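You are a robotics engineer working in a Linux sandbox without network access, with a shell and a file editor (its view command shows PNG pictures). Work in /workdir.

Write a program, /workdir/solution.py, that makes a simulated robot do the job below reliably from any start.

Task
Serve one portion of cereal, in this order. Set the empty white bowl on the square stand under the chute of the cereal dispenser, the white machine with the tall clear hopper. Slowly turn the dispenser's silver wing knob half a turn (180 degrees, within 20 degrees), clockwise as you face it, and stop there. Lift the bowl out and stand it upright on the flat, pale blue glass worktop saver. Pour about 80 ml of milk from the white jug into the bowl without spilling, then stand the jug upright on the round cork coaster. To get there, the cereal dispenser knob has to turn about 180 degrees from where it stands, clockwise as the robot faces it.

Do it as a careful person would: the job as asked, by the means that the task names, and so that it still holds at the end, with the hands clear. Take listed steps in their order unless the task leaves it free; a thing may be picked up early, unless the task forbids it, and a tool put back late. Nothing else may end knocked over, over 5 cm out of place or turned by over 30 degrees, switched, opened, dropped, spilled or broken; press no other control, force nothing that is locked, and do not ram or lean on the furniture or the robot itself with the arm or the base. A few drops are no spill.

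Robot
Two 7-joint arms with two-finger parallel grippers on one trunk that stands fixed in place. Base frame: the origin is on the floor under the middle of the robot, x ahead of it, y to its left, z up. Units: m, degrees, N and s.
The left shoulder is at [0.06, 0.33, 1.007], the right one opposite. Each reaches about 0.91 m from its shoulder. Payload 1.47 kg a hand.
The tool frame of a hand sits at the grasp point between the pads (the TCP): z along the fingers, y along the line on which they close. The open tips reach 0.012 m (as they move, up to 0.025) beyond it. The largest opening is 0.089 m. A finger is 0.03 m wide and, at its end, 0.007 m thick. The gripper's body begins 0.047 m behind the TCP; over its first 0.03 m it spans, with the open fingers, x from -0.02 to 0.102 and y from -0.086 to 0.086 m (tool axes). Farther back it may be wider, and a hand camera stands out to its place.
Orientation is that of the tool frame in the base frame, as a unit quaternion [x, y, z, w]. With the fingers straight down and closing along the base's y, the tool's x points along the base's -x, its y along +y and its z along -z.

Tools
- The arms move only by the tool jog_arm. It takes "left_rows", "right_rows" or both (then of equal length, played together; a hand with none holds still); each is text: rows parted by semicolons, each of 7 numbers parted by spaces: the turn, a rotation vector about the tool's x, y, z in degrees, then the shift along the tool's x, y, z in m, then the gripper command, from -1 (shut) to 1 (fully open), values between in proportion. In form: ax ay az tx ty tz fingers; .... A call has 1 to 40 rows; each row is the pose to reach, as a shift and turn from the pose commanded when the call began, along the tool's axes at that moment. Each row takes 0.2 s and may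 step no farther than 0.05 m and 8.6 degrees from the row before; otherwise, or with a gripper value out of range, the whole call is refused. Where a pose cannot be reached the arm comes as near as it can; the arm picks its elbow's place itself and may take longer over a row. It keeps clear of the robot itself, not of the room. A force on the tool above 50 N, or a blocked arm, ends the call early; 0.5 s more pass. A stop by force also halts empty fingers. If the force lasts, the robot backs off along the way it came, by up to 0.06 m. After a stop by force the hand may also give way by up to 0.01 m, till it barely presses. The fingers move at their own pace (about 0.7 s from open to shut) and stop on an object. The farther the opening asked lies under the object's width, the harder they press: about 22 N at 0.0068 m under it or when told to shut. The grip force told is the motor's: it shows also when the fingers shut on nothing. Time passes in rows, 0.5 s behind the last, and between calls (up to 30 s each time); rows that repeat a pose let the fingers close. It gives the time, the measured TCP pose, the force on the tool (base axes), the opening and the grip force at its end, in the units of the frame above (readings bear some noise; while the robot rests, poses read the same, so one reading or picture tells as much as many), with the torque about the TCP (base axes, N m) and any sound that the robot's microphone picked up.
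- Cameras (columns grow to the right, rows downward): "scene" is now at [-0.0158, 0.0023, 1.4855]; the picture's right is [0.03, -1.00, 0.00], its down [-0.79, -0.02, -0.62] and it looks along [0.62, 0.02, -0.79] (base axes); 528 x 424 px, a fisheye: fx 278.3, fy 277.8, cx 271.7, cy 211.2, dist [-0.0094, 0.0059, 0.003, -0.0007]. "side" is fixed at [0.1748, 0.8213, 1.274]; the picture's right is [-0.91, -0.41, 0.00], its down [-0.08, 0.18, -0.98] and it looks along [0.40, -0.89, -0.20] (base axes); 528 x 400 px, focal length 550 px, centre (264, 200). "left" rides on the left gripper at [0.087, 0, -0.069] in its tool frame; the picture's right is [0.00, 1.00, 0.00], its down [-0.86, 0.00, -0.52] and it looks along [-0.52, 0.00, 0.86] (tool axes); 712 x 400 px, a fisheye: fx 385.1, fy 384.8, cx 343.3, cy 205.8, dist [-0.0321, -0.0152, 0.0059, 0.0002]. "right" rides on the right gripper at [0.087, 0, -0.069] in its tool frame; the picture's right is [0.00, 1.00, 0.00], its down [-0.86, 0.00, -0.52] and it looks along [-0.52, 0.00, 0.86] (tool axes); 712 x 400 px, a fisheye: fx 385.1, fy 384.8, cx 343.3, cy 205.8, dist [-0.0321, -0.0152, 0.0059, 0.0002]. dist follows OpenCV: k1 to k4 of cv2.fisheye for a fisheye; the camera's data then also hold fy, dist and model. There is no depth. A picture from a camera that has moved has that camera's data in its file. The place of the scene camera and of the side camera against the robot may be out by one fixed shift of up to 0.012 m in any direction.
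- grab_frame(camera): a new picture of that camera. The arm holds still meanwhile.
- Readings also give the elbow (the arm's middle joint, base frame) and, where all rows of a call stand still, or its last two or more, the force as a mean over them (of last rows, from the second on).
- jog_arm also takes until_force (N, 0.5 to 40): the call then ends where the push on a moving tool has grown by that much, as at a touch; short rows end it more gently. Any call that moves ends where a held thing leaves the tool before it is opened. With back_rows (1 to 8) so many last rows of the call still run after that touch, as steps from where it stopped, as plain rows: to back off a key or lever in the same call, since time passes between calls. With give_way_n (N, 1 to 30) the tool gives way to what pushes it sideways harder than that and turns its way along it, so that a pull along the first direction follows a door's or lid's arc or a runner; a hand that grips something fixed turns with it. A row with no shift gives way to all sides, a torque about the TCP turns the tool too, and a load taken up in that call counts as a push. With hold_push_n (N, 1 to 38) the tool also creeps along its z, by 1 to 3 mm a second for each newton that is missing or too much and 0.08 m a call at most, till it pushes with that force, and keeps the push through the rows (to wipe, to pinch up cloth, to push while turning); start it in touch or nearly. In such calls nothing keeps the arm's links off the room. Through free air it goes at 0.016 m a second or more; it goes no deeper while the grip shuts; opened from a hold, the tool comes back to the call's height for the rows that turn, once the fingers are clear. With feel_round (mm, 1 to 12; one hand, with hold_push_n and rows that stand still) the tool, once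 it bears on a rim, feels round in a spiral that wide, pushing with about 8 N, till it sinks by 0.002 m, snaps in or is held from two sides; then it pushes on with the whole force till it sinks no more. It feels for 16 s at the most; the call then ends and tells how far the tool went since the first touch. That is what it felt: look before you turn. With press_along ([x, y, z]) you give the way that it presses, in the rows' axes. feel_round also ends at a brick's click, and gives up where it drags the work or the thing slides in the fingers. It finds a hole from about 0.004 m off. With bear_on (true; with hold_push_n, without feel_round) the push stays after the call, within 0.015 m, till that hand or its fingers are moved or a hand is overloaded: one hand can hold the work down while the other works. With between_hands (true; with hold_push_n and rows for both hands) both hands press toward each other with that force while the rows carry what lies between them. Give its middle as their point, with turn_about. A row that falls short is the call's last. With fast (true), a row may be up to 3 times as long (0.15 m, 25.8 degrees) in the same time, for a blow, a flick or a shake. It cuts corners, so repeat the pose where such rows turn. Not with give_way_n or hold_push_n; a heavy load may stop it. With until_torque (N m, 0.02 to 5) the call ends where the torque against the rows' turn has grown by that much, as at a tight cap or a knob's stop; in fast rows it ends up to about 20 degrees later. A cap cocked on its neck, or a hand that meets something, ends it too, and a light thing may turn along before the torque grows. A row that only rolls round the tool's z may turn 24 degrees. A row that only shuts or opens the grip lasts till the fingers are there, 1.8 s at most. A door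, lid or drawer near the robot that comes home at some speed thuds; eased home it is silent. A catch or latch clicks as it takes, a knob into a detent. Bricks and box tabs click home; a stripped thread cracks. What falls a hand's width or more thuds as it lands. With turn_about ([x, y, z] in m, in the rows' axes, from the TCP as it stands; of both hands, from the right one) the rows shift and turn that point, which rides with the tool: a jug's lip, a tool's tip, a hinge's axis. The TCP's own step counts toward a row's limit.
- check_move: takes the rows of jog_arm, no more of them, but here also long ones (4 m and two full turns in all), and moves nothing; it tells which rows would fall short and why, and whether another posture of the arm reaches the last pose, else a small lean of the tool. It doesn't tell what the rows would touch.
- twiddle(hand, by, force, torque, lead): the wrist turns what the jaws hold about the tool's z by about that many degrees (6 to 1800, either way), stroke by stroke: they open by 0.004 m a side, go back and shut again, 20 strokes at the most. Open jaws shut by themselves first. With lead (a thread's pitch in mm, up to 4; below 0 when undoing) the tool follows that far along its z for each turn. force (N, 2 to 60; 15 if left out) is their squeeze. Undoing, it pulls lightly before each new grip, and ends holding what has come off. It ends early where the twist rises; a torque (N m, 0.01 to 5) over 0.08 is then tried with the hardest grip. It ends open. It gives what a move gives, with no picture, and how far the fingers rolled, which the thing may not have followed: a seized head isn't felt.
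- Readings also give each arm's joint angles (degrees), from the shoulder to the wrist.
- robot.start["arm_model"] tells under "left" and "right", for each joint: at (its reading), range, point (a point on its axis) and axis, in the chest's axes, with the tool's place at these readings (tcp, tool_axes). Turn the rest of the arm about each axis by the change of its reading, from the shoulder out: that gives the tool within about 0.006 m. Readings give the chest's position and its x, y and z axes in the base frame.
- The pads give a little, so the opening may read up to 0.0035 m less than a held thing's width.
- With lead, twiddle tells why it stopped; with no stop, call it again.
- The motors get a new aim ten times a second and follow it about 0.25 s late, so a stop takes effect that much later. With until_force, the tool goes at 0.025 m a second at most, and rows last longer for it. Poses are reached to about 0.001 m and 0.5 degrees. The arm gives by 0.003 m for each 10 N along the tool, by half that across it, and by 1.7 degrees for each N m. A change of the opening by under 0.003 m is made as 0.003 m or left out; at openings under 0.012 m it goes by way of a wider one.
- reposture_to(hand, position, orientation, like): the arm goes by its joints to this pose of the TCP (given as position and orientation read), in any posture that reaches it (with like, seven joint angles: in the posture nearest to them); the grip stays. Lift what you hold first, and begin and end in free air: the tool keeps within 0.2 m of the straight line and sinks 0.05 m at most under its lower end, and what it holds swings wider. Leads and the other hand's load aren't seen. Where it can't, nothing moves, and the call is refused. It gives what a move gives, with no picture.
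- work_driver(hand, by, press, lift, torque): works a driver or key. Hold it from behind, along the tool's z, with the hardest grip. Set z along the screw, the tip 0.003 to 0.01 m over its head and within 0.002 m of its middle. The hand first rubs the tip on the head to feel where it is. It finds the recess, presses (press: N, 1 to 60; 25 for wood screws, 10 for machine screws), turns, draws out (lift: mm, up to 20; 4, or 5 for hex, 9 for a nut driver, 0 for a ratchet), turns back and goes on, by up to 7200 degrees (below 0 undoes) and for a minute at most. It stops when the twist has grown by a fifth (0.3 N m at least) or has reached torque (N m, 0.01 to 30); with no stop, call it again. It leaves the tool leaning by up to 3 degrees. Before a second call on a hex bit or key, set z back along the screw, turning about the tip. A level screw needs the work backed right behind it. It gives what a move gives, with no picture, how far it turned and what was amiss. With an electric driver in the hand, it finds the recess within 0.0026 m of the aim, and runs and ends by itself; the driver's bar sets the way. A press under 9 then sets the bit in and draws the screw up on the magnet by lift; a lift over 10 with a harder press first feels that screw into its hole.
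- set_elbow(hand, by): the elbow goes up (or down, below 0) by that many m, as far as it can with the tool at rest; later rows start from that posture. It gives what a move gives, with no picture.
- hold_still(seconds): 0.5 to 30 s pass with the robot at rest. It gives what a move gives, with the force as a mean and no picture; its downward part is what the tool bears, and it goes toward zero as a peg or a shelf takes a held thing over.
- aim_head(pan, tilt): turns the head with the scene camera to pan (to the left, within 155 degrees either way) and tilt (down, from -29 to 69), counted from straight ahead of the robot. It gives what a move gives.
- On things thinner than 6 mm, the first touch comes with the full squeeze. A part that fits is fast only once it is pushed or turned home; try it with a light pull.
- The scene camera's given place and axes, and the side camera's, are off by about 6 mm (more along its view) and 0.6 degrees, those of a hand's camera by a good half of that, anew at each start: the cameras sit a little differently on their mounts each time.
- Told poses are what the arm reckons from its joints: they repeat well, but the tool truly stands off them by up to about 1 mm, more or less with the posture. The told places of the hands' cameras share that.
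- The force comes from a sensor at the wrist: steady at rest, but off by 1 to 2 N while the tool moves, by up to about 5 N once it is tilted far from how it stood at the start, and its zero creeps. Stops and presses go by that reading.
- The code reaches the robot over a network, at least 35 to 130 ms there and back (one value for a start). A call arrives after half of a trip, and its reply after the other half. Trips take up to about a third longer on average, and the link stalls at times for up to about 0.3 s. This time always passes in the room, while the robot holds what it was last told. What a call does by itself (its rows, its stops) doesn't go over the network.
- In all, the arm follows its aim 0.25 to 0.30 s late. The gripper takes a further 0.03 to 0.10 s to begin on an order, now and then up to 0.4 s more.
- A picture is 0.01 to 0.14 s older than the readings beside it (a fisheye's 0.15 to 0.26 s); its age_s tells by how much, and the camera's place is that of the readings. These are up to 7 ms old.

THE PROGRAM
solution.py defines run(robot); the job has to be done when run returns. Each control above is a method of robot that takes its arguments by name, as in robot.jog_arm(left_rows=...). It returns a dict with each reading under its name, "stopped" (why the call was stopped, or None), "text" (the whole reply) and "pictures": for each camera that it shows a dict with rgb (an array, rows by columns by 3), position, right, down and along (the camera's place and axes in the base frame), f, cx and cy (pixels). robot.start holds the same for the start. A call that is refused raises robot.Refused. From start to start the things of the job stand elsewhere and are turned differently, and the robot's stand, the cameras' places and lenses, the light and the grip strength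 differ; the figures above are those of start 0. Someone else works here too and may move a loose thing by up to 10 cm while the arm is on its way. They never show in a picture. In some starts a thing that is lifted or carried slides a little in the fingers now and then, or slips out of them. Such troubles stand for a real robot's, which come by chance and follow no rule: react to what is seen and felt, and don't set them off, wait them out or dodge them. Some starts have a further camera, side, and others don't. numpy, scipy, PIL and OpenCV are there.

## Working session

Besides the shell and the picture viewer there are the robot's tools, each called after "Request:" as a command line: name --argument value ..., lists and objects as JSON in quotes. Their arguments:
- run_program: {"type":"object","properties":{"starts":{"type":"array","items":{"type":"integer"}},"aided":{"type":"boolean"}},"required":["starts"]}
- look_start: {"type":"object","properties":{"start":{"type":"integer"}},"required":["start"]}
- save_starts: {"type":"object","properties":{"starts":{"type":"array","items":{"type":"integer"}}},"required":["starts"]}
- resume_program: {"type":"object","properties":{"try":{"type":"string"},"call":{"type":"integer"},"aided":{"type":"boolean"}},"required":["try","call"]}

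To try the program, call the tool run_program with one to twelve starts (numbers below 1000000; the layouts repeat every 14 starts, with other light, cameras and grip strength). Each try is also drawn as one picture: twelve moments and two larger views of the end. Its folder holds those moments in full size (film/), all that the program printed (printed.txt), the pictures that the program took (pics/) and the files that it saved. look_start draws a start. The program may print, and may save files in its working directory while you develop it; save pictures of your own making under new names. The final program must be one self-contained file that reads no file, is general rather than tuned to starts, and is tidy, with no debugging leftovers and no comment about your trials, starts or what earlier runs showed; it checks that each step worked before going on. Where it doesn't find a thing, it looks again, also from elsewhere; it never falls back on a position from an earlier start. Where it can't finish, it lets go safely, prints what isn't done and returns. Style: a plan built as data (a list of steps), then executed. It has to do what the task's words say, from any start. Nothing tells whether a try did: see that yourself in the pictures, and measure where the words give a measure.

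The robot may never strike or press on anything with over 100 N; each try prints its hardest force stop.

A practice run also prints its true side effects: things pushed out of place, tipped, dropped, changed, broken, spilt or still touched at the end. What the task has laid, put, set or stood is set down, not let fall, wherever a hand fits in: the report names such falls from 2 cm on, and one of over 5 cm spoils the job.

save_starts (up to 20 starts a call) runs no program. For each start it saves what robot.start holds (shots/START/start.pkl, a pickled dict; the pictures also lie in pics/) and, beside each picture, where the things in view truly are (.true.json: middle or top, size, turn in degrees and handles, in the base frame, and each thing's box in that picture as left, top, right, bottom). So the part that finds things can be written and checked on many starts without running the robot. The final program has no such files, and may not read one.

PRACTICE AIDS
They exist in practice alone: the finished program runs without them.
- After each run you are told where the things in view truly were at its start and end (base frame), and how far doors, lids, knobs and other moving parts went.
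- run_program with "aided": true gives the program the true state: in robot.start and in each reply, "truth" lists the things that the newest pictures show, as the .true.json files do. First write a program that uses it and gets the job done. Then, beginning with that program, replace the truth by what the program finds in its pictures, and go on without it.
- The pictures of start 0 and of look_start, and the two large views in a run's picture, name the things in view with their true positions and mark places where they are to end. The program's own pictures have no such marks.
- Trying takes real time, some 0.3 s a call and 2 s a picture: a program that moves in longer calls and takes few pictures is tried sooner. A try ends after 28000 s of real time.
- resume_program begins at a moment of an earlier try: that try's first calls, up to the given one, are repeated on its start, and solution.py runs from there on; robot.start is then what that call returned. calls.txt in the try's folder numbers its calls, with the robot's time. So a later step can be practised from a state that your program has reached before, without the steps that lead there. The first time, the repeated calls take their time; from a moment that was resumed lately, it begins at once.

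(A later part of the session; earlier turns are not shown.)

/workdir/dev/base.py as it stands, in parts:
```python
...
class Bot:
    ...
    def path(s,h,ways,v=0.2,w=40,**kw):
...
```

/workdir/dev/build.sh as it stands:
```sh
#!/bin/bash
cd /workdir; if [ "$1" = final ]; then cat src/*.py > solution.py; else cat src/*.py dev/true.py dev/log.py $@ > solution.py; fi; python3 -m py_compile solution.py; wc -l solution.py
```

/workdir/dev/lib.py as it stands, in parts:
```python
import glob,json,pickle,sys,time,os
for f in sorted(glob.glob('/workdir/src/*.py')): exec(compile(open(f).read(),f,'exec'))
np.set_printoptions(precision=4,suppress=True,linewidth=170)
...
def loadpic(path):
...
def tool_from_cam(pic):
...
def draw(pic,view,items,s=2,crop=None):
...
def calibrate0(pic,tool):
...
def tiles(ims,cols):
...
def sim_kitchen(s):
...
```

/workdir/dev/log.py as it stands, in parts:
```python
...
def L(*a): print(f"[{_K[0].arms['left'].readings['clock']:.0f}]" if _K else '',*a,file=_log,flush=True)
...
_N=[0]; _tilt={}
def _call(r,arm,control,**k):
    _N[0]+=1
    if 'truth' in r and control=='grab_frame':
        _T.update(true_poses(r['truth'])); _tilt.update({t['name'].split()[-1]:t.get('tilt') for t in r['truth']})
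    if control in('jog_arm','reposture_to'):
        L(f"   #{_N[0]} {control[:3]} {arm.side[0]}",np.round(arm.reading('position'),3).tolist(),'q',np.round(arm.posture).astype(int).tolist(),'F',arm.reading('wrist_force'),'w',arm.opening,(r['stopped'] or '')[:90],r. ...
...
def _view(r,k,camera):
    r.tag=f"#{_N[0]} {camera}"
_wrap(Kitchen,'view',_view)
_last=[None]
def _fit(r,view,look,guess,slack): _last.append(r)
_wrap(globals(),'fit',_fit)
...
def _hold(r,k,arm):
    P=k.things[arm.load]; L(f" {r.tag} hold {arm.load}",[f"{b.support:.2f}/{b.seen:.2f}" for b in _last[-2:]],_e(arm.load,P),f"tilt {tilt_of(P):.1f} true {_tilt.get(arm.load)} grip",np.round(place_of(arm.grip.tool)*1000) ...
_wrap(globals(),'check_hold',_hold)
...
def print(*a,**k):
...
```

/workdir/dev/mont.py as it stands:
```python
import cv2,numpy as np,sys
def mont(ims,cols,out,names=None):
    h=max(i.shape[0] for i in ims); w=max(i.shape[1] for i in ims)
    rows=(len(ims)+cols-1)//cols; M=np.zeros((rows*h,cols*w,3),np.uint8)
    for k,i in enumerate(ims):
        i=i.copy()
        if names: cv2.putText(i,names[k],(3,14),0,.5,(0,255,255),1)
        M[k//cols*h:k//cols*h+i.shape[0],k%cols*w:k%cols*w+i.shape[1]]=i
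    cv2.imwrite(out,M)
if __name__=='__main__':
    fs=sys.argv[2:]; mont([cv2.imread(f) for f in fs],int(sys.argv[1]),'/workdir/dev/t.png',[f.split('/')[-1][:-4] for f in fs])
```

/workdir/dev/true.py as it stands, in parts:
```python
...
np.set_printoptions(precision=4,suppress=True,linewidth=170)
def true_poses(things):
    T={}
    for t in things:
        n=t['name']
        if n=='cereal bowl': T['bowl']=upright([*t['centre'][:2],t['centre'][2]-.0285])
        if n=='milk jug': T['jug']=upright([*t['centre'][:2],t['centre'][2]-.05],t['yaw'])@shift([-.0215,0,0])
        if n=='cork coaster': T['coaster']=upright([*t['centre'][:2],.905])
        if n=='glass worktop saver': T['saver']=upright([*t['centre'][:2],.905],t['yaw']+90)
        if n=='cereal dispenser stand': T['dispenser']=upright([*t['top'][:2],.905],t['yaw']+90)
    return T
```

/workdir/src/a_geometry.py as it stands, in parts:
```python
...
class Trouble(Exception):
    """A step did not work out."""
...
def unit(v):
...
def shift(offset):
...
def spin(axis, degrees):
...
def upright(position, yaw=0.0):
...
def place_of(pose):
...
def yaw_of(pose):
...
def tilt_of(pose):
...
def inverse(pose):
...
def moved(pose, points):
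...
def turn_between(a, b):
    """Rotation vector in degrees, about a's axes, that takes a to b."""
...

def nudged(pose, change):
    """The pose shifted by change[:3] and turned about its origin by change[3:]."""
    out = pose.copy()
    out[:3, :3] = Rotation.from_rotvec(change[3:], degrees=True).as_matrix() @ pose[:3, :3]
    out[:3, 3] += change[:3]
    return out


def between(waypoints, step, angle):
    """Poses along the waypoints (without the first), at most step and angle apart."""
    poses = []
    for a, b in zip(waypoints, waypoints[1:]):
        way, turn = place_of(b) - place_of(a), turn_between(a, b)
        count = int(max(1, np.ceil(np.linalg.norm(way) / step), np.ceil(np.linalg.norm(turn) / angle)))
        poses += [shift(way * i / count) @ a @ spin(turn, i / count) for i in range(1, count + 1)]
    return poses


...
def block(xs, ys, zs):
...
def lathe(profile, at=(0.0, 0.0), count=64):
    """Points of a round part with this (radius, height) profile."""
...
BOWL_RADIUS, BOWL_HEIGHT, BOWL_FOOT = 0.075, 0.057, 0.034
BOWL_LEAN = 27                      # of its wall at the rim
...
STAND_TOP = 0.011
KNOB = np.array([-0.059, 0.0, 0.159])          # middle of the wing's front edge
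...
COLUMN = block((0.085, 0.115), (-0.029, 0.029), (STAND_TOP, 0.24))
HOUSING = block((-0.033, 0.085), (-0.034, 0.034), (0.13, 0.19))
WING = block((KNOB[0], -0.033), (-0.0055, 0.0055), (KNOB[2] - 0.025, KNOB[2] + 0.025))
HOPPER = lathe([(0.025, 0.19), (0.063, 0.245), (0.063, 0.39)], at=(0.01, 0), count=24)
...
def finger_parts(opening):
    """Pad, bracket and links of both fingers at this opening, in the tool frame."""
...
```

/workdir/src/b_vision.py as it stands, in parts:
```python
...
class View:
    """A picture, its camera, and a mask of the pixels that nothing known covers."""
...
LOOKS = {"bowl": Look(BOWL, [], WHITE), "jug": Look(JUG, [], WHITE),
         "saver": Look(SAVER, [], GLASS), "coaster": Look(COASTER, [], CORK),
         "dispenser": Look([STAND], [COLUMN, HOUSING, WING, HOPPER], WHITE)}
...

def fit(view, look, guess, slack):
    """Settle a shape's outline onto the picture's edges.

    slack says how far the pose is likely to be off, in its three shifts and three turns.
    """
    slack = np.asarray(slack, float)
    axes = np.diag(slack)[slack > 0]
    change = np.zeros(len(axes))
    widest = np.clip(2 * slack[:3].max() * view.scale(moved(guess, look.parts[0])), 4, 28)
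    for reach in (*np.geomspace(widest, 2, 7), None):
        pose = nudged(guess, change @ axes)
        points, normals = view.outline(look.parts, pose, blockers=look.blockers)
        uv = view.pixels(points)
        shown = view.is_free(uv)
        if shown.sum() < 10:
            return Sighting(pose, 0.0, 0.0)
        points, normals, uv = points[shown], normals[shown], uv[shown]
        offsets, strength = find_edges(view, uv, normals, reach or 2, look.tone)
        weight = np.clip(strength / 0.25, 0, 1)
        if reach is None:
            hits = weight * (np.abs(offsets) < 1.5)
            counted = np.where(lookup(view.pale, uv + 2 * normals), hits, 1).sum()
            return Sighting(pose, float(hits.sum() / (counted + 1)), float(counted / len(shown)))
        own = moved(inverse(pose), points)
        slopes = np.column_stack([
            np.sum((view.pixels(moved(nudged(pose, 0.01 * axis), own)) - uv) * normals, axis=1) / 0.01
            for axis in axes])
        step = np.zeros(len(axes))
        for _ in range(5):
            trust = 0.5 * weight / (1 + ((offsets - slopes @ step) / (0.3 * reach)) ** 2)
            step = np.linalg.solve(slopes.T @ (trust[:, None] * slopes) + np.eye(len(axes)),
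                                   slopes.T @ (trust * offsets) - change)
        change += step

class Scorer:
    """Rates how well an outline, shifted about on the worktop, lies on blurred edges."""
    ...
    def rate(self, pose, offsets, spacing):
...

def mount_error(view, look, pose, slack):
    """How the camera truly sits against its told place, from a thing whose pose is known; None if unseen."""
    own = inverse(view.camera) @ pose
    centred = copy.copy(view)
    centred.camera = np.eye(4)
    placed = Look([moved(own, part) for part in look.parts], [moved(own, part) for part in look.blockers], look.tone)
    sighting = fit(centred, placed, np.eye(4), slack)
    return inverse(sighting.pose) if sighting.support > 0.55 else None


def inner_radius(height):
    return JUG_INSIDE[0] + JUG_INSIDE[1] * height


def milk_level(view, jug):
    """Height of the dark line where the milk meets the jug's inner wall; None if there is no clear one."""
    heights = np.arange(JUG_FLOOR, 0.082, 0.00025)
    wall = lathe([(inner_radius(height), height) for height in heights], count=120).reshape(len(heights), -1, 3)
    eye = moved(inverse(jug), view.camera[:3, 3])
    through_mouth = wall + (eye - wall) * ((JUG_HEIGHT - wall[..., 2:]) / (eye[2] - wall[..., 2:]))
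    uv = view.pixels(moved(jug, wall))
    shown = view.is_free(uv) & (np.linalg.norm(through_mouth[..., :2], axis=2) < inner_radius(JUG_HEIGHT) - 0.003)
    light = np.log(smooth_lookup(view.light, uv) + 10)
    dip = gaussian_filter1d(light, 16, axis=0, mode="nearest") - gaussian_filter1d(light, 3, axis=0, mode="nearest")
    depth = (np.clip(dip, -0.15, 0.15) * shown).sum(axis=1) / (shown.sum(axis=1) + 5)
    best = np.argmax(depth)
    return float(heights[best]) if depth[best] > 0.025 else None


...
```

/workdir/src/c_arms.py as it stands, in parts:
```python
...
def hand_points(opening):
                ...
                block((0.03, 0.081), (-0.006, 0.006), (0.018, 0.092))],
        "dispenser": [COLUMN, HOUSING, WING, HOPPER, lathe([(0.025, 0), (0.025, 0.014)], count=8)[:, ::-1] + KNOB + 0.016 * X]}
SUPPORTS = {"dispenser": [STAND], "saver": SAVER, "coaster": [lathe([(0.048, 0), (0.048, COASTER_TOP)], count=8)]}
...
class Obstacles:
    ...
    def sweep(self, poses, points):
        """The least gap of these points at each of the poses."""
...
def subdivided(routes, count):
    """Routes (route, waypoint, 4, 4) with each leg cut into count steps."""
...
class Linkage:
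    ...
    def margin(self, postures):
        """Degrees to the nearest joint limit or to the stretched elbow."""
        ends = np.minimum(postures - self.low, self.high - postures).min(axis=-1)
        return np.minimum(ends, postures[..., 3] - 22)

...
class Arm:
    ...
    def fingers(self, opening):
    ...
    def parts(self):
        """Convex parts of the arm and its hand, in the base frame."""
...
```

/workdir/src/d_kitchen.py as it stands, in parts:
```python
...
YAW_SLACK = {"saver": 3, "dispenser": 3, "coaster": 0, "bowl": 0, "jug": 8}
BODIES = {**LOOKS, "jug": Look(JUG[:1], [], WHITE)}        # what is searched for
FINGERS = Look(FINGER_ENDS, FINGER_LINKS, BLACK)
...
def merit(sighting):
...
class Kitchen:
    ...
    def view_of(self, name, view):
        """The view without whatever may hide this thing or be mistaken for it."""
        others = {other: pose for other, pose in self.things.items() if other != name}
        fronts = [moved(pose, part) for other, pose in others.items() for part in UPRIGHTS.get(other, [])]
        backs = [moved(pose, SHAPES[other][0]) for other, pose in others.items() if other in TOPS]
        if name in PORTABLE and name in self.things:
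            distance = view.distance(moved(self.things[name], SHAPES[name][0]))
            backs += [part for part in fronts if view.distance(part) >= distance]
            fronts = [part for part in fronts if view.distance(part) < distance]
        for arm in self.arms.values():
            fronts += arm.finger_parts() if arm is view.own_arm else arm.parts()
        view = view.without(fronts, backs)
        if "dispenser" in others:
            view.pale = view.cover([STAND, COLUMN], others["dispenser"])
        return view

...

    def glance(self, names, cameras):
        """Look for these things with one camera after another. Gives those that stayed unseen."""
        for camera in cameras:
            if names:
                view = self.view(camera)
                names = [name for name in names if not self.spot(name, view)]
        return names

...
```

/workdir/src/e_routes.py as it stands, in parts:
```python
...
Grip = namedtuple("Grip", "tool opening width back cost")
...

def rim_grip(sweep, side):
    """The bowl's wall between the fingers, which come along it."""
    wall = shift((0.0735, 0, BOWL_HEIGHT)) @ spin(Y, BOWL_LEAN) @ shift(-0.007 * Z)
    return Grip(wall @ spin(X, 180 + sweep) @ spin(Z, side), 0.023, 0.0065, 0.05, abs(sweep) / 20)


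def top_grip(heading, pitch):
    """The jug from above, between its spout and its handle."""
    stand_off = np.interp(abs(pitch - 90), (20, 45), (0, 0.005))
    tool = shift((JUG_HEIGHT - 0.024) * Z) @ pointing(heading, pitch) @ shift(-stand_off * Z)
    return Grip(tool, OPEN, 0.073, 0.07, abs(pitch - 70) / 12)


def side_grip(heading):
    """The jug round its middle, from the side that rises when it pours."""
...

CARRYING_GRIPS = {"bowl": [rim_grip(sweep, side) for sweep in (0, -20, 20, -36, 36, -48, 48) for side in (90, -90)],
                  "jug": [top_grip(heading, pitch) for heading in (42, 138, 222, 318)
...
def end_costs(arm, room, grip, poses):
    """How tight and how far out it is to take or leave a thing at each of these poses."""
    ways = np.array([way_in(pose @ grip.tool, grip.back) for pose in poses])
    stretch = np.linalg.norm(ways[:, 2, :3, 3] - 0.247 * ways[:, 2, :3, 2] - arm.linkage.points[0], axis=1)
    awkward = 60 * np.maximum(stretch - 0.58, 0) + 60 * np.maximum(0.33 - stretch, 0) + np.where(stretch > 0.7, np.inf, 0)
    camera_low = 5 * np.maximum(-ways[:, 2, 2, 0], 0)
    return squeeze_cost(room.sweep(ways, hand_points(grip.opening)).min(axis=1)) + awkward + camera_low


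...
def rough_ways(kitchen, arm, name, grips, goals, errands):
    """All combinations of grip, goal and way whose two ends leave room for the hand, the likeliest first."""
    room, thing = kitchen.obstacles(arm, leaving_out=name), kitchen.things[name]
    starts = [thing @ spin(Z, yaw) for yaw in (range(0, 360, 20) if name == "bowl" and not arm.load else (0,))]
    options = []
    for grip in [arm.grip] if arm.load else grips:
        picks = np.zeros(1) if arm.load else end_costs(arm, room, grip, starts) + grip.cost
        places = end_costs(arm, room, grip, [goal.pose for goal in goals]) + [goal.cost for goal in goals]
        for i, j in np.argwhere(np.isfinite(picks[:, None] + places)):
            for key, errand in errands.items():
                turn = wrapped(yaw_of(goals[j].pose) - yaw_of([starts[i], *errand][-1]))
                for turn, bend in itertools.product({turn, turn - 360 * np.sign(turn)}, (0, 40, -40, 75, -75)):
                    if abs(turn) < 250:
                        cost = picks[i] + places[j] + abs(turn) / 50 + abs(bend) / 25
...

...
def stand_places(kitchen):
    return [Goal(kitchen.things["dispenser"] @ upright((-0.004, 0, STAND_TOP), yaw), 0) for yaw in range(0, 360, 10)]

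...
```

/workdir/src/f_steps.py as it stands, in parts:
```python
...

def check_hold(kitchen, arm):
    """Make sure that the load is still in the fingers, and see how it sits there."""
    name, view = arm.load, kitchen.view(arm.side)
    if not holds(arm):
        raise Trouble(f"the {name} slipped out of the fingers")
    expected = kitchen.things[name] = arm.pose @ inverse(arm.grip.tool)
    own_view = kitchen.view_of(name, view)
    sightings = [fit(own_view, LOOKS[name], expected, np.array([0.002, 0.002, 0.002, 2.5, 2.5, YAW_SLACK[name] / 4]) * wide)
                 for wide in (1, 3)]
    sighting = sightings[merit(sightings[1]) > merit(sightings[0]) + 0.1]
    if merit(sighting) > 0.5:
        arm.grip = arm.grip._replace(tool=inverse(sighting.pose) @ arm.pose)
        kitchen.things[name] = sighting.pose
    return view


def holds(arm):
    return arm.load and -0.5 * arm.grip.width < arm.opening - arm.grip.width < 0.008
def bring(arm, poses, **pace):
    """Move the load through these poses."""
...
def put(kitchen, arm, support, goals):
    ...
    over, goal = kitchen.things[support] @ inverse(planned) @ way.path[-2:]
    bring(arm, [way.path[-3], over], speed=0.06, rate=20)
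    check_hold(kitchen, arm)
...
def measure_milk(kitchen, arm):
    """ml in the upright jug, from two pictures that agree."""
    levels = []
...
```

```bash
cd /workdir && python3 - <<'E'
def sub(f,a,b,n=1):
    s=open(f).read(); assert s.count(a)>=1,(f,a); open(f,'w').write(s.replace(a,b) if n==0 else s.replace(a,b,n))
def span(f,a,b,new):
    s=open(f).read(); i=s.index(a); j=s.index(b,i); open(f,'w').write(s[:i]+new+s[j:])
A,B,C,D,E_,F=['src/'+n for n in('a_geometry.py','b_vision.py','c_arms.py','d_kitchen.py','e_routes.py','f_steps.py')]
span(A,'def nudged','def between','''def nudged(pose, change, frame):
    """The pose shifted by change[:3] along the frame's axes and turned by change[3:] about them."""
    return frame @ shift(change[:3]) @ spin(np.asarray(change[3:]), 1) @ inverse(frame) @ pose


''')
sub(B,'''def fit(view, look, guess, slack):
    """Settle a shape's outline onto the picture's edges.

    slack says how far the pose is likely to be off, in its three shifts and three turns.
    """
''','''def fit(view, look, guess, slack, frame=None):
    """Settle a shape's outline onto the picture's edges.

    slack says how far the pose is likely to be off, in three shifts along the frame's axes and three turns about them.
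    """
    frame = shift(place_of(guess)) if frame is None else frame
''')
sub(B,"pose = nudged(guess, change @ axes)","pose = nudged(guess, change @ axes, frame)")
sub(B,"moved(nudged(pose, 0.01 * axis), own)","moved(nudged(pose, 0.01 * axis, frame), own)")
span(B,"    own = inverse(view.camera) @ pose\n    centred","def inner_radius",'''    sighting = fit(view, look, pose, slack, view.camera)
    return inverse(view.camera) @ pose @ inverse(sighting.pose) @ view.camera if sighting.support > 0.55 else None


''')
sub(B,"def mount_error(",'''def slid_poses(view, look, pose, pinch, keep=4):
    """The likeliest poses of a thing that has slid between two pads, whose normal is the pinch frame's y."""
    blur = 4
    scorer = Scorer(view, look, blur)
    offsets = block(np.arange(-0.015, 0.016, 0.0015), (0,), np.arange(-0.039, 0.007, 0.0015)) @ pinch[:3, :3].T
    rated = []
    for swing in range(-30, 31, 5):
        swung = nudged(pose, (0, 0, 0, 0, swing, 0), pinch)
        scores = scorer.rate(swung, offsets, 2.5 * blur)
        rated.append((scores.max(), shift(offsets[np.argmax(scores)]) @ swung))
    return [pose for _, pose in sorted(rated, key=lambda entry: -entry[0])[:keep]]


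def mount_error(''')
# planner
sub(C,'''        "dispenser": [COLUMN, HOUSING, WING, HOPPER, lathe([(0.025, 0), (0.025, 0.014)], count=8)[:, ::-1] + KNOB + 0.016 * X]}''',
'''        "dispenser": [COLUMN, HOUSING, HOPPER, lathe([(0.033, -0.008), (0.033, 0.026)], count=8)[:, ::-1] + KNOB]}''')
span(E_,'def rim_grip','def top_grip','''def rim_grip(sweep):
    """The bowl's wall between the fingers, which come down it at a slant, so that the hand fits beside the chute."""
    wall = shift((0.072, 0, BOWL_HEIGHT)) @ spin(Y, BOWL_LEAN) @ shift(-0.007 * Z)
    return Grip(wall @ spin(X, 180 + sweep) @ spin(Z, -90 * np.sign(sweep)), 0.023, 0.0068, 0.05, 0)


''')
sub(E_,'[rim_grip(sweep, side) for sweep in (0, -20, 20, -36, 36, -48, 48) for side in (90, -90)]','[rim_grip(sweep) for sweep in (-50, 50)]')
sub(E_,"room.sweep(ways, hand_points(grip.opening)).min(axis=1)) + awkward","room.sweep(subdivided(ways, 4)[:, 2:], hand_points(grip.opening)).min(axis=1)) + awkward")
sub(E_,'''[thing @ spin(Z, yaw) for yaw in (range(0, 360, 20) if name == "bowl" and not arm.load else (0,))]''','''[thing]
    if name == "bowl" and not arm.load:
        starts = [thing @ spin(Z, yaw - yaw_of(thing)) for yaw in range(5, 360, 10)]''')
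sub(E_,"upright((-0.004, 0, STAND_TOP), yaw), 0) for yaw in range(0, 360, 10)]","upright((0, 0, STAND_TOP), yaw), 0) for yaw in range(5, 360, 10)]")
# hold
span(F,'def check_hold','def holds','''def check_hold(kitchen, arm):
    """Make sure that the load is still in the fingers, and see how it sits there."""
    name, view = arm.load, kitchen.view(arm.side)
    if not holds(arm):
        raise Trouble(f"the {name} slipped out of the fingers")
    sighting = kitchen.sight_load(arm, view)
    if merit(sighting) < 0.5:
        raise Trouble(f"cannot see how the {name} sits in the fingers")
    arm.grip = arm.grip._replace(tool=inverse(sighting.pose) @ arm.pose)
    kitchen.things[name] = sighting.pose
    return view


''')
sub(D,"    def glance(self",'''    def sight_load(self, arm, view):
        """The best sighting of the thing in an arm's fingers."""
        name = arm.load
        expected = self.things[name] = arm.pose @ inverse(arm.grip.tool)
        view, pinch = self.view_of(name, view), arm.pose
        pinch[:3, 0] = unit(np.cross(pinch[:3, 1], expected[:3, 2]))
        pinch[:3, 2] = np.cross(pinch[:3, 0], pinch[:3, 1])
        best = fit(view, LOOKS[name], expected, HOLD_SLACK[name], pinch)
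        if best.support < 0.8:
            others = [fit(view, LOOKS[name], pose, HOLD_SLACK[name], pinch)
                      for pose in slid_poses(view, BODIES[name], expected, pinch)]
            other = max(others, key=merit)
            other = max((fit(view, LOOKS[name], other.pose @ spin(Z, yaw), HOLD_SLACK[name], pinch)
                         for yaw in ((-18, -9, 0, 9, 18) if YAW_SLACK[name] else (0,))), key=merit)
            best = other if merit(other) > merit(best) + 0.1 else best
        return best

    def glance(self''')
sub(D,"BODIES = ",'''HOLD_SLACK = {"bowl": (0.001, 0.001, 0.002, 2, 2, 1), "jug": (0.002, 0.001, 0.002, 1, 2.5, 3)}
BODIES = ''')
sub(F,"bring(arm, [way.path[-3], over], speed=0.06, rate=20)","bring(arm, [way.path[-3], over], speed=0.06, rate=20)")
E
python3 - <<'E'
s=open('/workdir/dev/log.py').read()
s=s.replace("def _fit(r,view,look,guess,slack):","def _fit(r,*a):")
s=s.replace("""    if control in('jog_arm','reposture_to'):""","""    if 'truth' in r:
        for t in r['truth']:
            if 'knob' in t['name'] and abs(t['now']-_knob[0])>1: _knob[0]=t['now']; L(f"   #{_N[0]} KNOB",t['now'])
    if control=='grab_frame': _G[0]+=1
    if control in('jog_arm','reposture_to'):""")
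s=s.replace("_N=[0];","_N=[0]; _G=[0]; _knob=[0];")
s=s.replace("""    r.tag=f"#{_N[0]} {camera}\"""","""    r.tag=f"#{_N[0]} {camera}"
    rd={a:b for a,b in k.arms['left'].readings.items() if a not in('pictures','text')}
    pickle.dump(dict(n=_N[0],g=_G[0],cam=camera,readings=rd,things=dict(k.things),doubt=dict(k.doubt),mounts=dict(k.mount_errors),true=dict(_T),tilt=dict(_tilt),
        arms={s:(a.load,a.grip and tuple(a.grip),a.asked_opening) for s,a in k.arms.items()}),_dump); _dump.flush()""")
s=s.replace("_log=open('log.txt','w');","_log=open('log.txt','w'); _dump=open('views.pkl','wb');")
s=s.replace("""[f"{b.support:.2f}/{b.seen:.2f}" for b in _last[-2:]]""","""f"{_last[0].support:.2f}/{_last[0].seen:.2f} best {max(b.support for b in _last):.2f} n{len(_last)}\"""")
s=s.replace("""    P=k.things[arm.load]; L(""","""    _last[:]=[x for x in _last if x]; P=k.things[arm.load]; L(""")
open('/workdir/dev/log.py','w').write(s)
E
cat dev/t16.py; sed -i 's/^def true_poses(things):/def true_poses(things):/' dev/true.py; python3 dev/t16.py 0 & python3 dev/t16.py 1; wait
```

```text
from lib import *
for s in range(int(sys.argv[1]),14,2):
    k=sim_kitchen(s); L,R=k.arms['left'],k.arms['right']
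    if s==0: print(L.posture)
    for arm,n,grips,goals,er in((R,'jug',None,parking_places,None),(L,'bowl',None,stand_places,None),(R,'bowl',None,saver_places,None),(R,'jug',POURING_GRIPS,coaster_places,pouring_errands)):
        t=time.time()
        try:
            w=choose_way(k,arm,n,grips or CARRYING_GRIPS[n],goals(k),er and er(k)); k.things[n]=w.path[-1]
            print(s,n,f'{time.time()-t:.1f}s',describe(w))
        except NoWay as e: print(s,e,f'{time.time()-t:.1f}s'); break
1 jug 1.9s c7 g0.0 eNone (59,70,up)>(-53,70,up) yaw-11 q[25, 2, 5, 98, 11, 63, -33]
1 bowl 1.7s c26 g0.0 eNone (-56,35,up)>(-56,35,up) yaw55 q[-32, 20, -19, 90, 58, 93, -81]
1 bowl 3.4s c34 g0.0 eNone (36,35,up)>(-27,35,up) yaw-138 q[0, 8, 30, 116, 47, 4, -20]
1 jug 8.5s c20 g0.0 e90 (24,15,up)>(80,15,up) yaw45 q[5, -25, -41, 143, 82, 46, -121]
3 jug 1.9s c5 g1.0 eNone (87,58,up)>(31,58,up) yaw-11 q[23, 7, 7, 97, 29, 61, -68]
3 bowl 1.6s c26 g0.0 eNone (-36,35,up)>(-56,35,up) yaw55 q[-26, 11, -12, 102, 63, 66, -69]
3 bowl 3.2s c34 g0.0 eNone (36,35,up)>(-27,35,up) yaw-138 q[0, 8, 30, 116, 47, 4, -20]
3 jug 7.9s c20 g0.0 e90 (24,15,up)>(65,15,up) yaw30 q[5, -25, -41, 143, 82, 46, -121]
5 jug 1.4s c22 g1.0 eNone (37,58,up)>(-89,58,up) yaw49 q[18, -9, 16, 118, 6, 39, -7]
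5 bowl 2.2s c28 g0.0 eNone (-36,35,up)>(-56,35,up) yaw55 q[-6, 9, -15, 107, 67, 51, -62]
5 bowl 3.9s c35 g0.0 eNone (84,35,up)>(31,35,up) yaw142 q[14, 16, -8, 95, 62, 69, -136]
5 the right arm has no clear way with the jug 0.2s
7 jug 2.2s c9 g1.0 eNone (53,58,up)>(-53,58,up) yaw-11 q[-20, 3, 53, 106, 12, 43, -27]
7 bowl 2.5s c29 g0.0 eNone (-36,35,up)>(-56,35,up) yaw55 q[-33, 13, -15, 99, 62, 73, -72]
7 bowl 3.4s c36 g0.0 eNone (56,35,up)>(-27,35,up) yaw-138 q[-16, 31, 42, 88, 32, 27, -33]
7 jug 5.7s c18 g0.0 e90 (24,15,up)>(50,15,up) yaw15 q[-2, -12, -33, 136, 91, 51, -123]
9 jug 2.0s c7 g0.0 eNone (54,70,up)>(-53,70,up) yaw-11 q[24, -8, 4, 109, 11, 61, -30]
9 bowl 2.2s c26 g0.0 eNone (-56,35,up)>(-56,35,up) yaw55 q[-16, -2, -8, 118, 60, 67, -73]
9 bowl 4.0s c35 g0.0 eNone (84,35,up)>(31,35,up) yaw142 q[14, 16, -8, 95, 62, 69, -136]
9 jug 6.2s c19 g0.0 e90 (24,15,up)>(65,15,up) yaw30 q[-10, -13, -36, 136, 83, 60, -122]
11 jug 2.2s c4 g1.0 eNone (52,58,up)>(31,58,up) yaw-11 q[44, -1, -6, 110, 11, 41, -21]
11 bowl 2.7s c29 g0.0 eNone (-26,35,up)>(-46,35,up) yaw65 q[-9, 10, -19, 106, 68, 49, -61]
11 bowl 3.5s c37 g0.0 eNone (56,35,up)>(-7,35,up) yaw-118 q[2, 31, 25, 83, 41, 28, -34]
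11 jug 5.3s c18 g0.0 e90 (24,15,up)>(65,15,up) yaw30 q[15, -20, -39, 140, 94, 39, -125]
13 jug 2.2s c30 g0.0 eNone (28,70,up)>(67,70,up) yaw-71 q[32, 6, 9, 94, -6, 61, 15]
13 bowl 2.4s c29 g0.0 eNone (-46,35,up)>(-56,35,up) yaw55 q[-37, 15, -9, 96, 59, 80, -75]
13 bowl 3.9s c36 g0.0 eNone (56,35,up)>(-27,35,up) yaw-138 q[-16, 31, 42, 88, 32, 27, -33]
13 jug 15.0s c35 g2.0 e60 (-28,15,up)>(-47,15,up) yaw-90 q[-78, -60, 64, 154, -35, -25, 83]
[-30.7594 -44.6367 -14.8193 131.5086  22.6238  59.9634 -50.3035]
0 jug 2.0s c5 g0.0 eNone (3,70,up)>(31,70,up) yaw-11 q[-53, -32, 80, 99, 24, 69, 22]
0 bowl 2.6s c28 g0.0 eNone (-36,35,up)>(-56,35,up) yaw55 q[-16, 7, 3, 109, 66, 43, -59]
0 bowl 4.0s c35 g0.0 eNone (84,35,up)>(31,35,up) yaw142 q[14, 16, -8, 95, 62, 69, -136]
0 jug 7.7s c19 g0.0 e90 (24,15,up)>(65,15,up) yaw30 q[-10, -13, -36, 136, 83, 60, -122]
2 jug 1.7s c4 g0.0 eNone (-23,70,up)>(-53,70,up) yaw-11 q[45, 7, 7, 89, -20, 79, 78]
2 bowl 2.4s c30 g0.0 eNone (-26,35,up)>(-56,35,up) yaw55 q[-21, 7, 3, 110, 66, 38, -56]
2 bowl 4.4s c35 g0.0 eNone (84,35,up)>(31,35,up) yaw142 q[-9, 16, 12, 96, 56, 70, -137]
2 jug 6.0s c17 g0.0 e90 (24,15,up)>(50,15,up) yaw15 q[-27, -4, -27, 128, 83, 71, -123]
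4 jug 1.9s c3 g0.0 eNone (39,70,up)>(31,70,up) yaw-11 q[18, -13, 17, 114, 6, 58, -6]
4 bowl 1.7s c26 g0.0 eNone (-56,35,up)>(-56,35,up) yaw55 q[-14, 25, -40, 87, 67, 98, -82]
4 bowl 3.5s c34 g0.0 eNone (36,35,up)>(-27,35,up) yaw-138 q[-1, 8, 31, 116, 47, 4, -20]
4 jug 6.6s c20 g0.0 e90 (24,15,up)>(65,15,up) yaw30 q[5, -25, -41, 143, 82, 46, -121]
6 jug 2.0s c5 g0.0 eNone (16,70,up)>(19,70,up) yaw-23 q[5, -9, 37, 109, -4, 61, 27]
6 bowl 2.3s c27 g0.0 eNone (-56,35,up)>(-56,35,up) yaw55 q[-33, 7, -5, 105, 57, 80, -78]
6 bowl 4.4s c35 g0.0 eNone (84,35,up)>(31,35,up) yaw142 q[-9, 16, 12, 96, 56, 70, -137]
6 jug 5.3s c17 g0.0 e90 (12,15,up)>(50,15,up) yaw15 q[-3, -21, -39, 141, 89, 43, -123]
8 jug 2.2s c7 g0.0 eNone (61,70,up)>(-53,70,up) yaw-11 q[31, -7, 4, 109, 11, 61, -30]
8 bowl 2.4s c26 g0.0 eNone (-56,35,up)>(-56,35,up) yaw55 q[-18, 1, -19, 114, 57, 79, -78]
8 bowl 3.5s c34 g0.0 eNone (36,35,up)>(-27,35,up) yaw-138 q[0, 8, 30, 116, 47, 4, -20]
8 jug 6.4s c20 g0.0 e90 (24,15,up)>(65,15,up) yaw30 q[5, -25, -41, 143, 82, 46, -121]
10 jug 1.9s c25 g0.0 eNone (44,70,up)>(102,70,up) yaw-36 q[37, 10, 8, 89, -2, 61, 2]
10 bowl 1.9s c26 g0.0 eNone (-36,35,up)>(-56,35,up) yaw55 q[-30, 16, -8, 96, 63, 66, -67]
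10 bowl 3.4s c34 g0.0 eNone (36,35,up)>(-27,35,up) yaw-138 q[0, 8, 30, 116, 47, 4, -20]
10 jug 11.1s c31 g2.0 e90 (7,15,up)>(73,15,up) yaw30 q[48, -61, -49, 168, 40, -31, -75]
12 jug 2.2s c7 g0.0 eNone (43,70,up)>(-53,70,up) yaw-11 q[9, -23, 10, 123, 14, 62, -29]
12 bowl 2.3s c27 g0.0 eNone (-56,35,up)>(-56,35,up) yaw55 q[-18, -3, -11, 118, 59, 72, -75]
12 bowl 4.6s c35 g0.0 eNone (84,35,up)>(31,35,up) yaw142 q[-9, 16, 12, 96, 56, 70, -137]
12 jug 5.0s c20 g0.0 e90 (24,15,up)>(65,15,up) yaw30 q[-27, -4, -27, 129, 83, 71, -123]
```

```bash
cd /workdir && python3 - <<'E'
s=open('src/c_arms.py').read()
s=s.replace('''"""Degrees to the nearest joint limit or to the stretched elbow."""''','''"""Degrees to the nearest joint limit or to the stretched elbow; a straight wrist counts as near one."""''')
s=s.replace("return np.minimum(ends, postures[..., 3] - 22)","return np.minimum.reduce([ends, postures[..., 3] - 22, np.abs(postures[..., 5]) + 12])")
open('src/c_arms.py','w').write(s)
E
cat > dev/t23.py <<'E'
from lib import *
R='runs/008_start0'
p=loadpic(R+'/pics/013_right'); err=calibrate0(p,tool_from_cam(p))
k=sim_kitchen(0); arm=k.arms['right']; k.things['bowl']=upright((.698,-.311,.9095)); ims=[]
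for n in (134,138,143,146,164,213):
    p=loadpic(R+f'/pics/{n}_right'); T=tool_from_cam(p)
    arm.readings.update(right_position=place_of(T),right_orientation=Rotation.from_matrix(T[:3,:3]).as_quat(),right_grip_width=.072)
    arm.load='jug'; arm.grip=side_grip(35); v=View(p,err); v.own_arm=arm
    t=time.time(); s=k.sight_load(arm,v); G=inverse(s.pose)@T
    print(n,f'{time.time()-t:.2f}s',round(s.support,2),round(s.seen,2),place_of(G)*1000,turn_between(G,arm.grip.tool),tilt_of(s.pose),milk_level(k.view_of('jug',v),s.pose))
    ims.append(draw(p,k.view_of('jug',v),[(LOOKS['jug'],s.pose)],s=1))
tiles(ims,2)
E
python3 dev/t23.py
```

```text
134 0.04s 0.88 0.61 [-3.0599 -2.1413 55.6861] [-0.2869 -0.262  -0.034 ] 0.3818501534071693 0.05350000000000005
138 0.46s 0.77 0.38 [ 2.3752  0.7343 76.8559] [-13.3112  -5.742    3.851 ] 5.213592890223234 0.050750000000000045
143 0.45s 0.65 0.4 [-1.2198 -2.7902 81.4297] [-15.3939  -4.0602   3.5196] 25.808953256572224 None
146 0.46s 0.73 0.4 [ 0.972  -0.9894 78.0927] [-14.9822  -7.1737   2.2602] 50.57512501650078 None
164 0.44s 0.76 0.41 [-1.5691 -2.0772 81.0722] [-14.4723  -3.6129   3.2231] 56.16839065959415 None
213 0.48s 0.65 0.61 [-3.5895 -2.9758 55.9245] [-3.6708  0.2133  1.0934] 0.7499999080518069 0.049750000000000044
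```

View /workdir/dev/t.png

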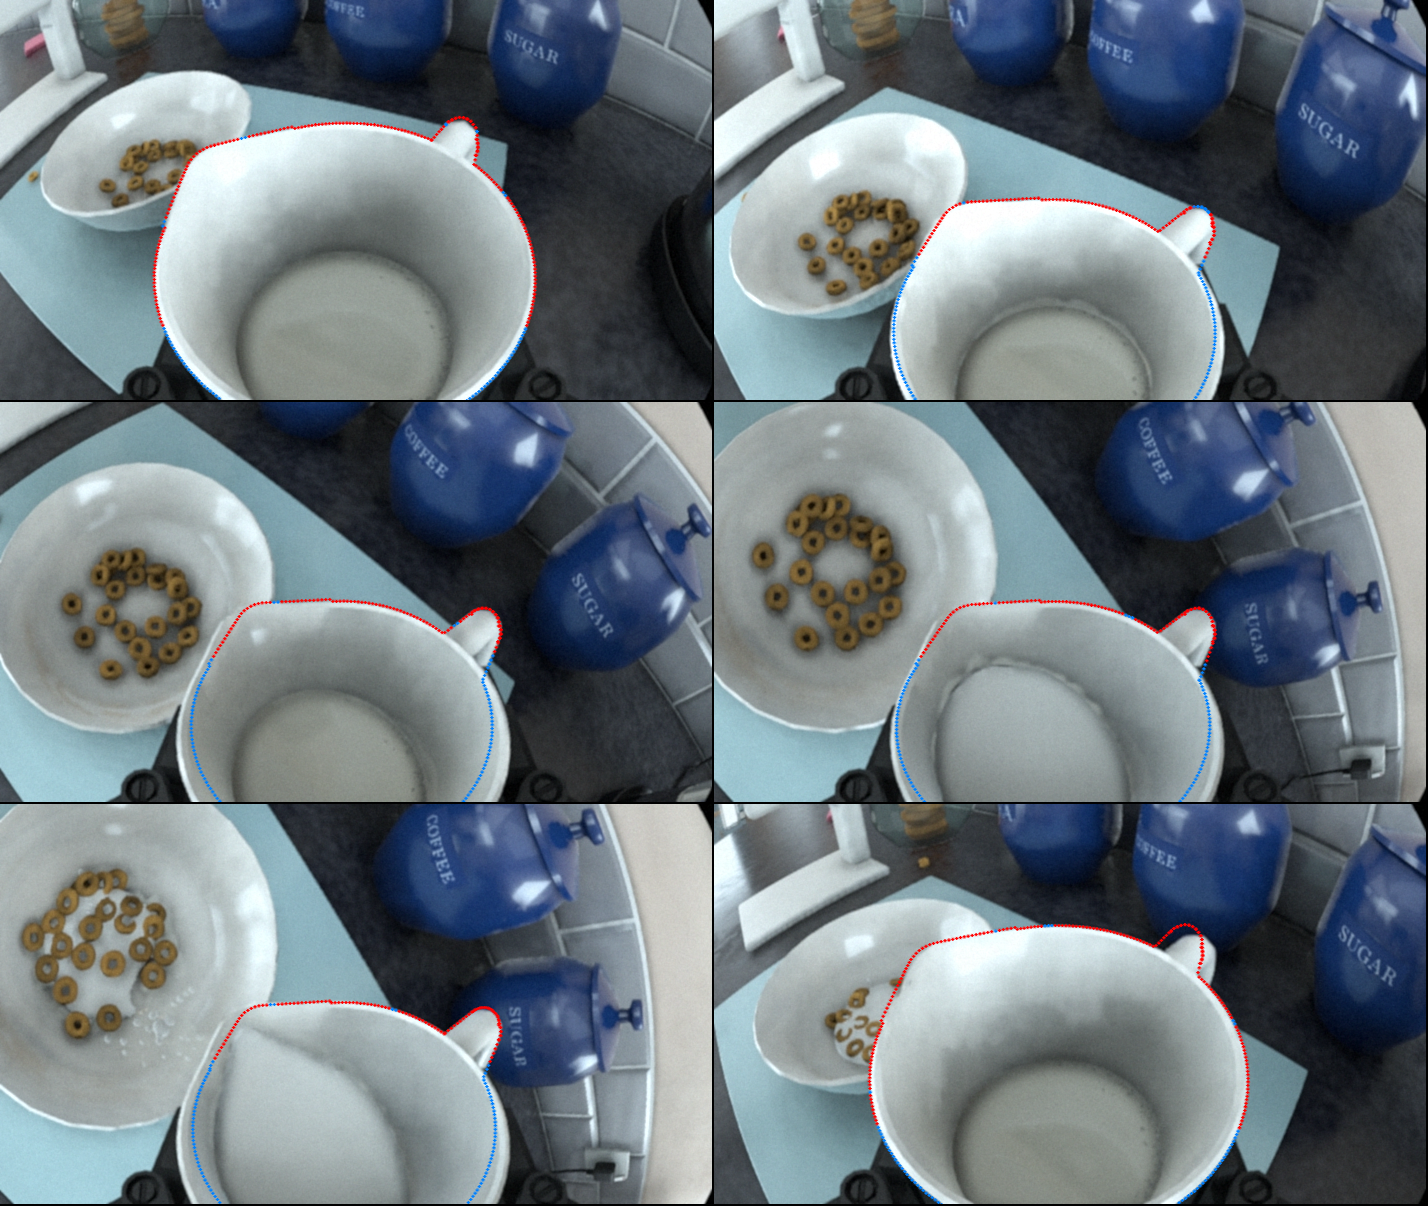

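```bash
cd /workdir && cat > dev/ed.py <<'E'
def sub(f,a,b,n=1):
    s=open(f).read(); assert s.count(a)>=1,(f,a); open(f,'w').write(s.replace(a,b) if n==0 else s.replace(a,b,n))
def span(f,a,b,new):
    s=open(f).read(); i=s.index(a); j=s.index(b,i) if b else len(s); open(f,'w').write(s[:i]+new+s[j:])
A,B,C,D,E,F=['/workdir/src/'+n for n in('a_geometry.py','b_vision.py','c_arms.py','d_kitchen.py','e_routes.py','f_steps.py')]
E
cd dev && python3 - <<'E'
from ed import *
sub(D,'''            fronts += arm.finger_parts() if arm is view.own_arm else arm.parts()
''','''            if arm is not view.own_arm:
                fronts += arm.parts()
            elif arm.load != name or arm.grip.tool[2, 2] < -0.5:      # level fingers lie under the rim of their load
                fronts += arm.finger_parts()
''')
E
cd ..; python3 dev/t23.py
```

```text
134 0.04s 0.9 0.75 [-3.0769 -2.1784 55.7383] [-0.2355 -0.0899  0.0248] 0.24681909096005375 0.05300000000000005
138 0.51s 0.92 0.62 [ 4.242   3.3524 74.6742] [-11.0864  -3.957    4.8781] 3.7762911758507403 0.050250000000000045
143 0.52s 0.51 0.65 [ 2.1894  2.0479 73.5587] [-13.1985  30.0104  10.355 ] 23.342091725437786 None
146 0.48s 0.82 0.66 [ 4.2314  3.3351 74.6592] [-11.4567  -4.1625   5.2003] 45.91711489747608 None
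164 0.50s 0.54 0.66 [ 1.765   1.7447 73.4954] [-12.8687  30.3088  10.0306] 39.86891155016537 None
213 0.51s 0.73 0.76 [-3.5363 -3.0083 55.8949] [-3.5621  0.1289  1.2023] 0.6963091300272147 0.049500000000000044
```

View /workdir/dev/t.png

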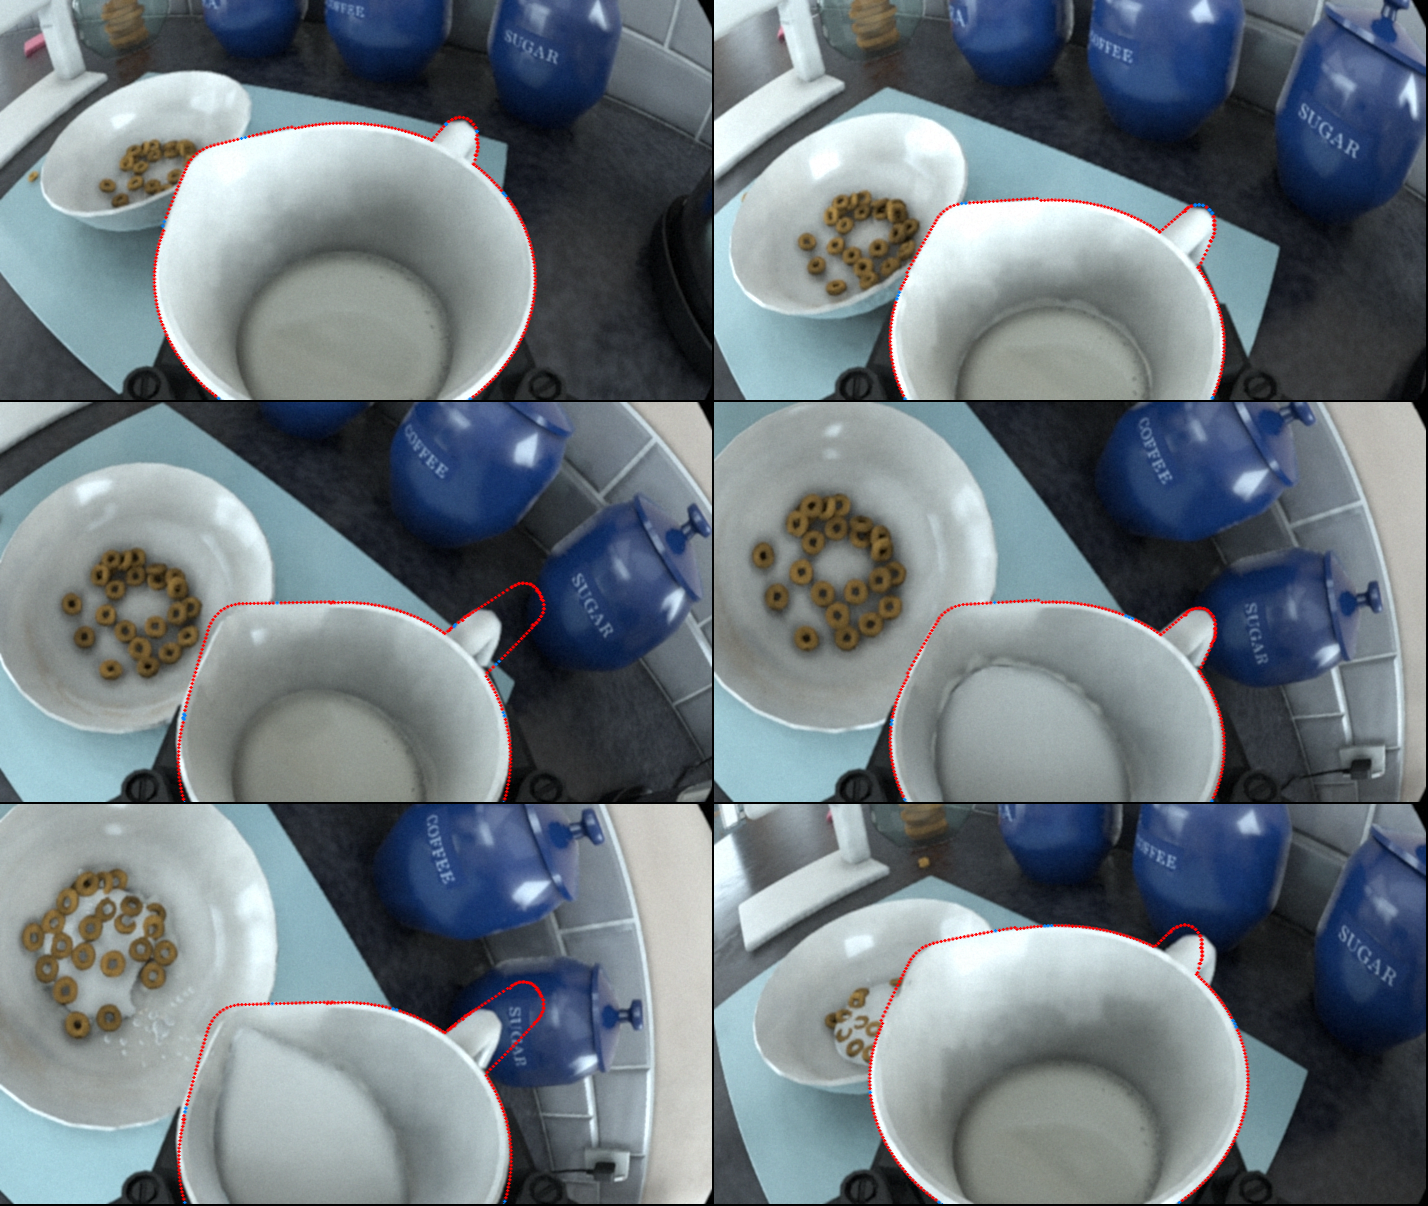

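```bash
cd /workdir/dev && python3 - <<'E'
from ed import *
span(B,'def slid_poses','def mount_error','''def slid_poses(view, look, poses, pinch, keep=6):
    """The likeliest poses of a thing that has slid between two pads, whose normal is the pinch frame's y."""
    blur = 4
    scorer = Scorer(view, look, blur)
    offsets = block(np.arange(-0.018, 0.019, 0.0015), (0,), np.arange(-0.039, 0.007, 0.0015)) @ pinch[:3, :3].T
    rated = []
    for pose, swing in itertools.product(poses, range(-30, 31, 5)):
        swung = nudged(pose, (0, 0, 0, 0, swing, 0), pinch)
        scores = scorer.rate(swung, offsets, 2.5 * blur) * (1 - abs(swing) / 200)
        rated.append((scores.max(), shift(offsets[np.argmax(scores)]) @ swung))
    return [pose for _, pose in sorted(rated, key=lambda entry: -entry[0])[:keep]]


''')
span(D,"        best = fit(view, LOOKS[name], expected, HOLD","    def glance",'''        settle = functools.partial(fit, view, LOOKS[name], slack=HOLD_SLACK[name], frame=pinch)
        best = settle(expected)
        if best.support < 0.75:
            turns = [expected @ spin(Z, yaw) for yaw in ((-20, -10, 0, 10, 20) if YAW_SLACK[name] else (0,))]
            other = max((settle(settle(pose).pose) for pose in slid_poses(view, LOOKS[name], turns, pinch)), key=merit)
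            best = other if merit(other) > merit(best) + 0.1 else best
        return best

''')
E
cd ..; python3 dev/t23.py; dev/build.sh
```

```text
134 0.05s 0.9 0.75 [-3.0769 -2.1784 55.7383] [-0.2355 -0.0899  0.0248] 0.24681909096005375 0.05300000000000005
138 1.65s 0.93 0.62 [ 4.2706  3.3362 74.6464] [-11.0576  -4.1246   5.0347] 3.994711247619721 0.050250000000000045
143 1.65s 0.83 0.66 [ 4.3252  3.322  74.6331] [-11.2593  -4.288    5.4778] 23.70681840011796 0.06250000000000006
146 1.64s 0.83 0.66 [ 4.236   3.3392 74.6506] [-11.4851  -4.252    5.2075] 45.966026226696975 None
164 1.62s 0.78 0.66 [ 3.9642  2.9443 74.5289] [-11.2253  -3.1946   5.3392] 53.55822656302119 None
213 1.59s 0.73 0.76 [-3.5363 -3.0083 55.8949] [-3.5621  0.1289  1.2023] 0.6963091300272147 0.049500000000000044
1546 solution.py
```

```bash
cd /workdir/dev && python3 - <<'E'
from ed import *
sub(B,'''    eye = moved(inverse(jug), view.camera[:3, 3])
''','''    wall[..., 2] -= wall[..., :2] @ jug[2, :2] / jug[2, 2]
    eye = moved(inverse(jug), view.camera[:3, 3])
''')
E
cd ..; python3 dev/t23.py; dev/build.sh
```

```text
134 0.04s 0.9 0.75 [-3.0769 -2.1784 55.7383] [-0.2355 -0.0899  0.0248] 0.24681909096005375 0.05275000000000005
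138 1.63s 0.93 0.62 [ 4.2706  3.3362 74.6464] [-11.0576  -4.1246   5.0347] 3.994711247619721 0.049500000000000044
143 1.62s 0.83 0.66 [ 4.3252  3.322  74.6331] [-11.2593  -4.288    5.4778] 23.70681840011796 0.05450000000000005
146 1.65s 0.83 0.66 [ 4.236   3.3392 74.6506] [-11.4851  -4.252    5.2075] 45.966026226696975 0.05400000000000005
164 1.60s 0.78 0.66 [ 3.9642  2.9443 74.5289] [-11.2253  -3.1946   5.3392] 53.55822656302119 0.05275000000000005
213 1.65s 0.73 0.76 [-3.5363 -3.0083 55.8949] [-3.5621  0.1289  1.2023] 0.6963091300272147 0.049750000000000044
1547 solution.py
```

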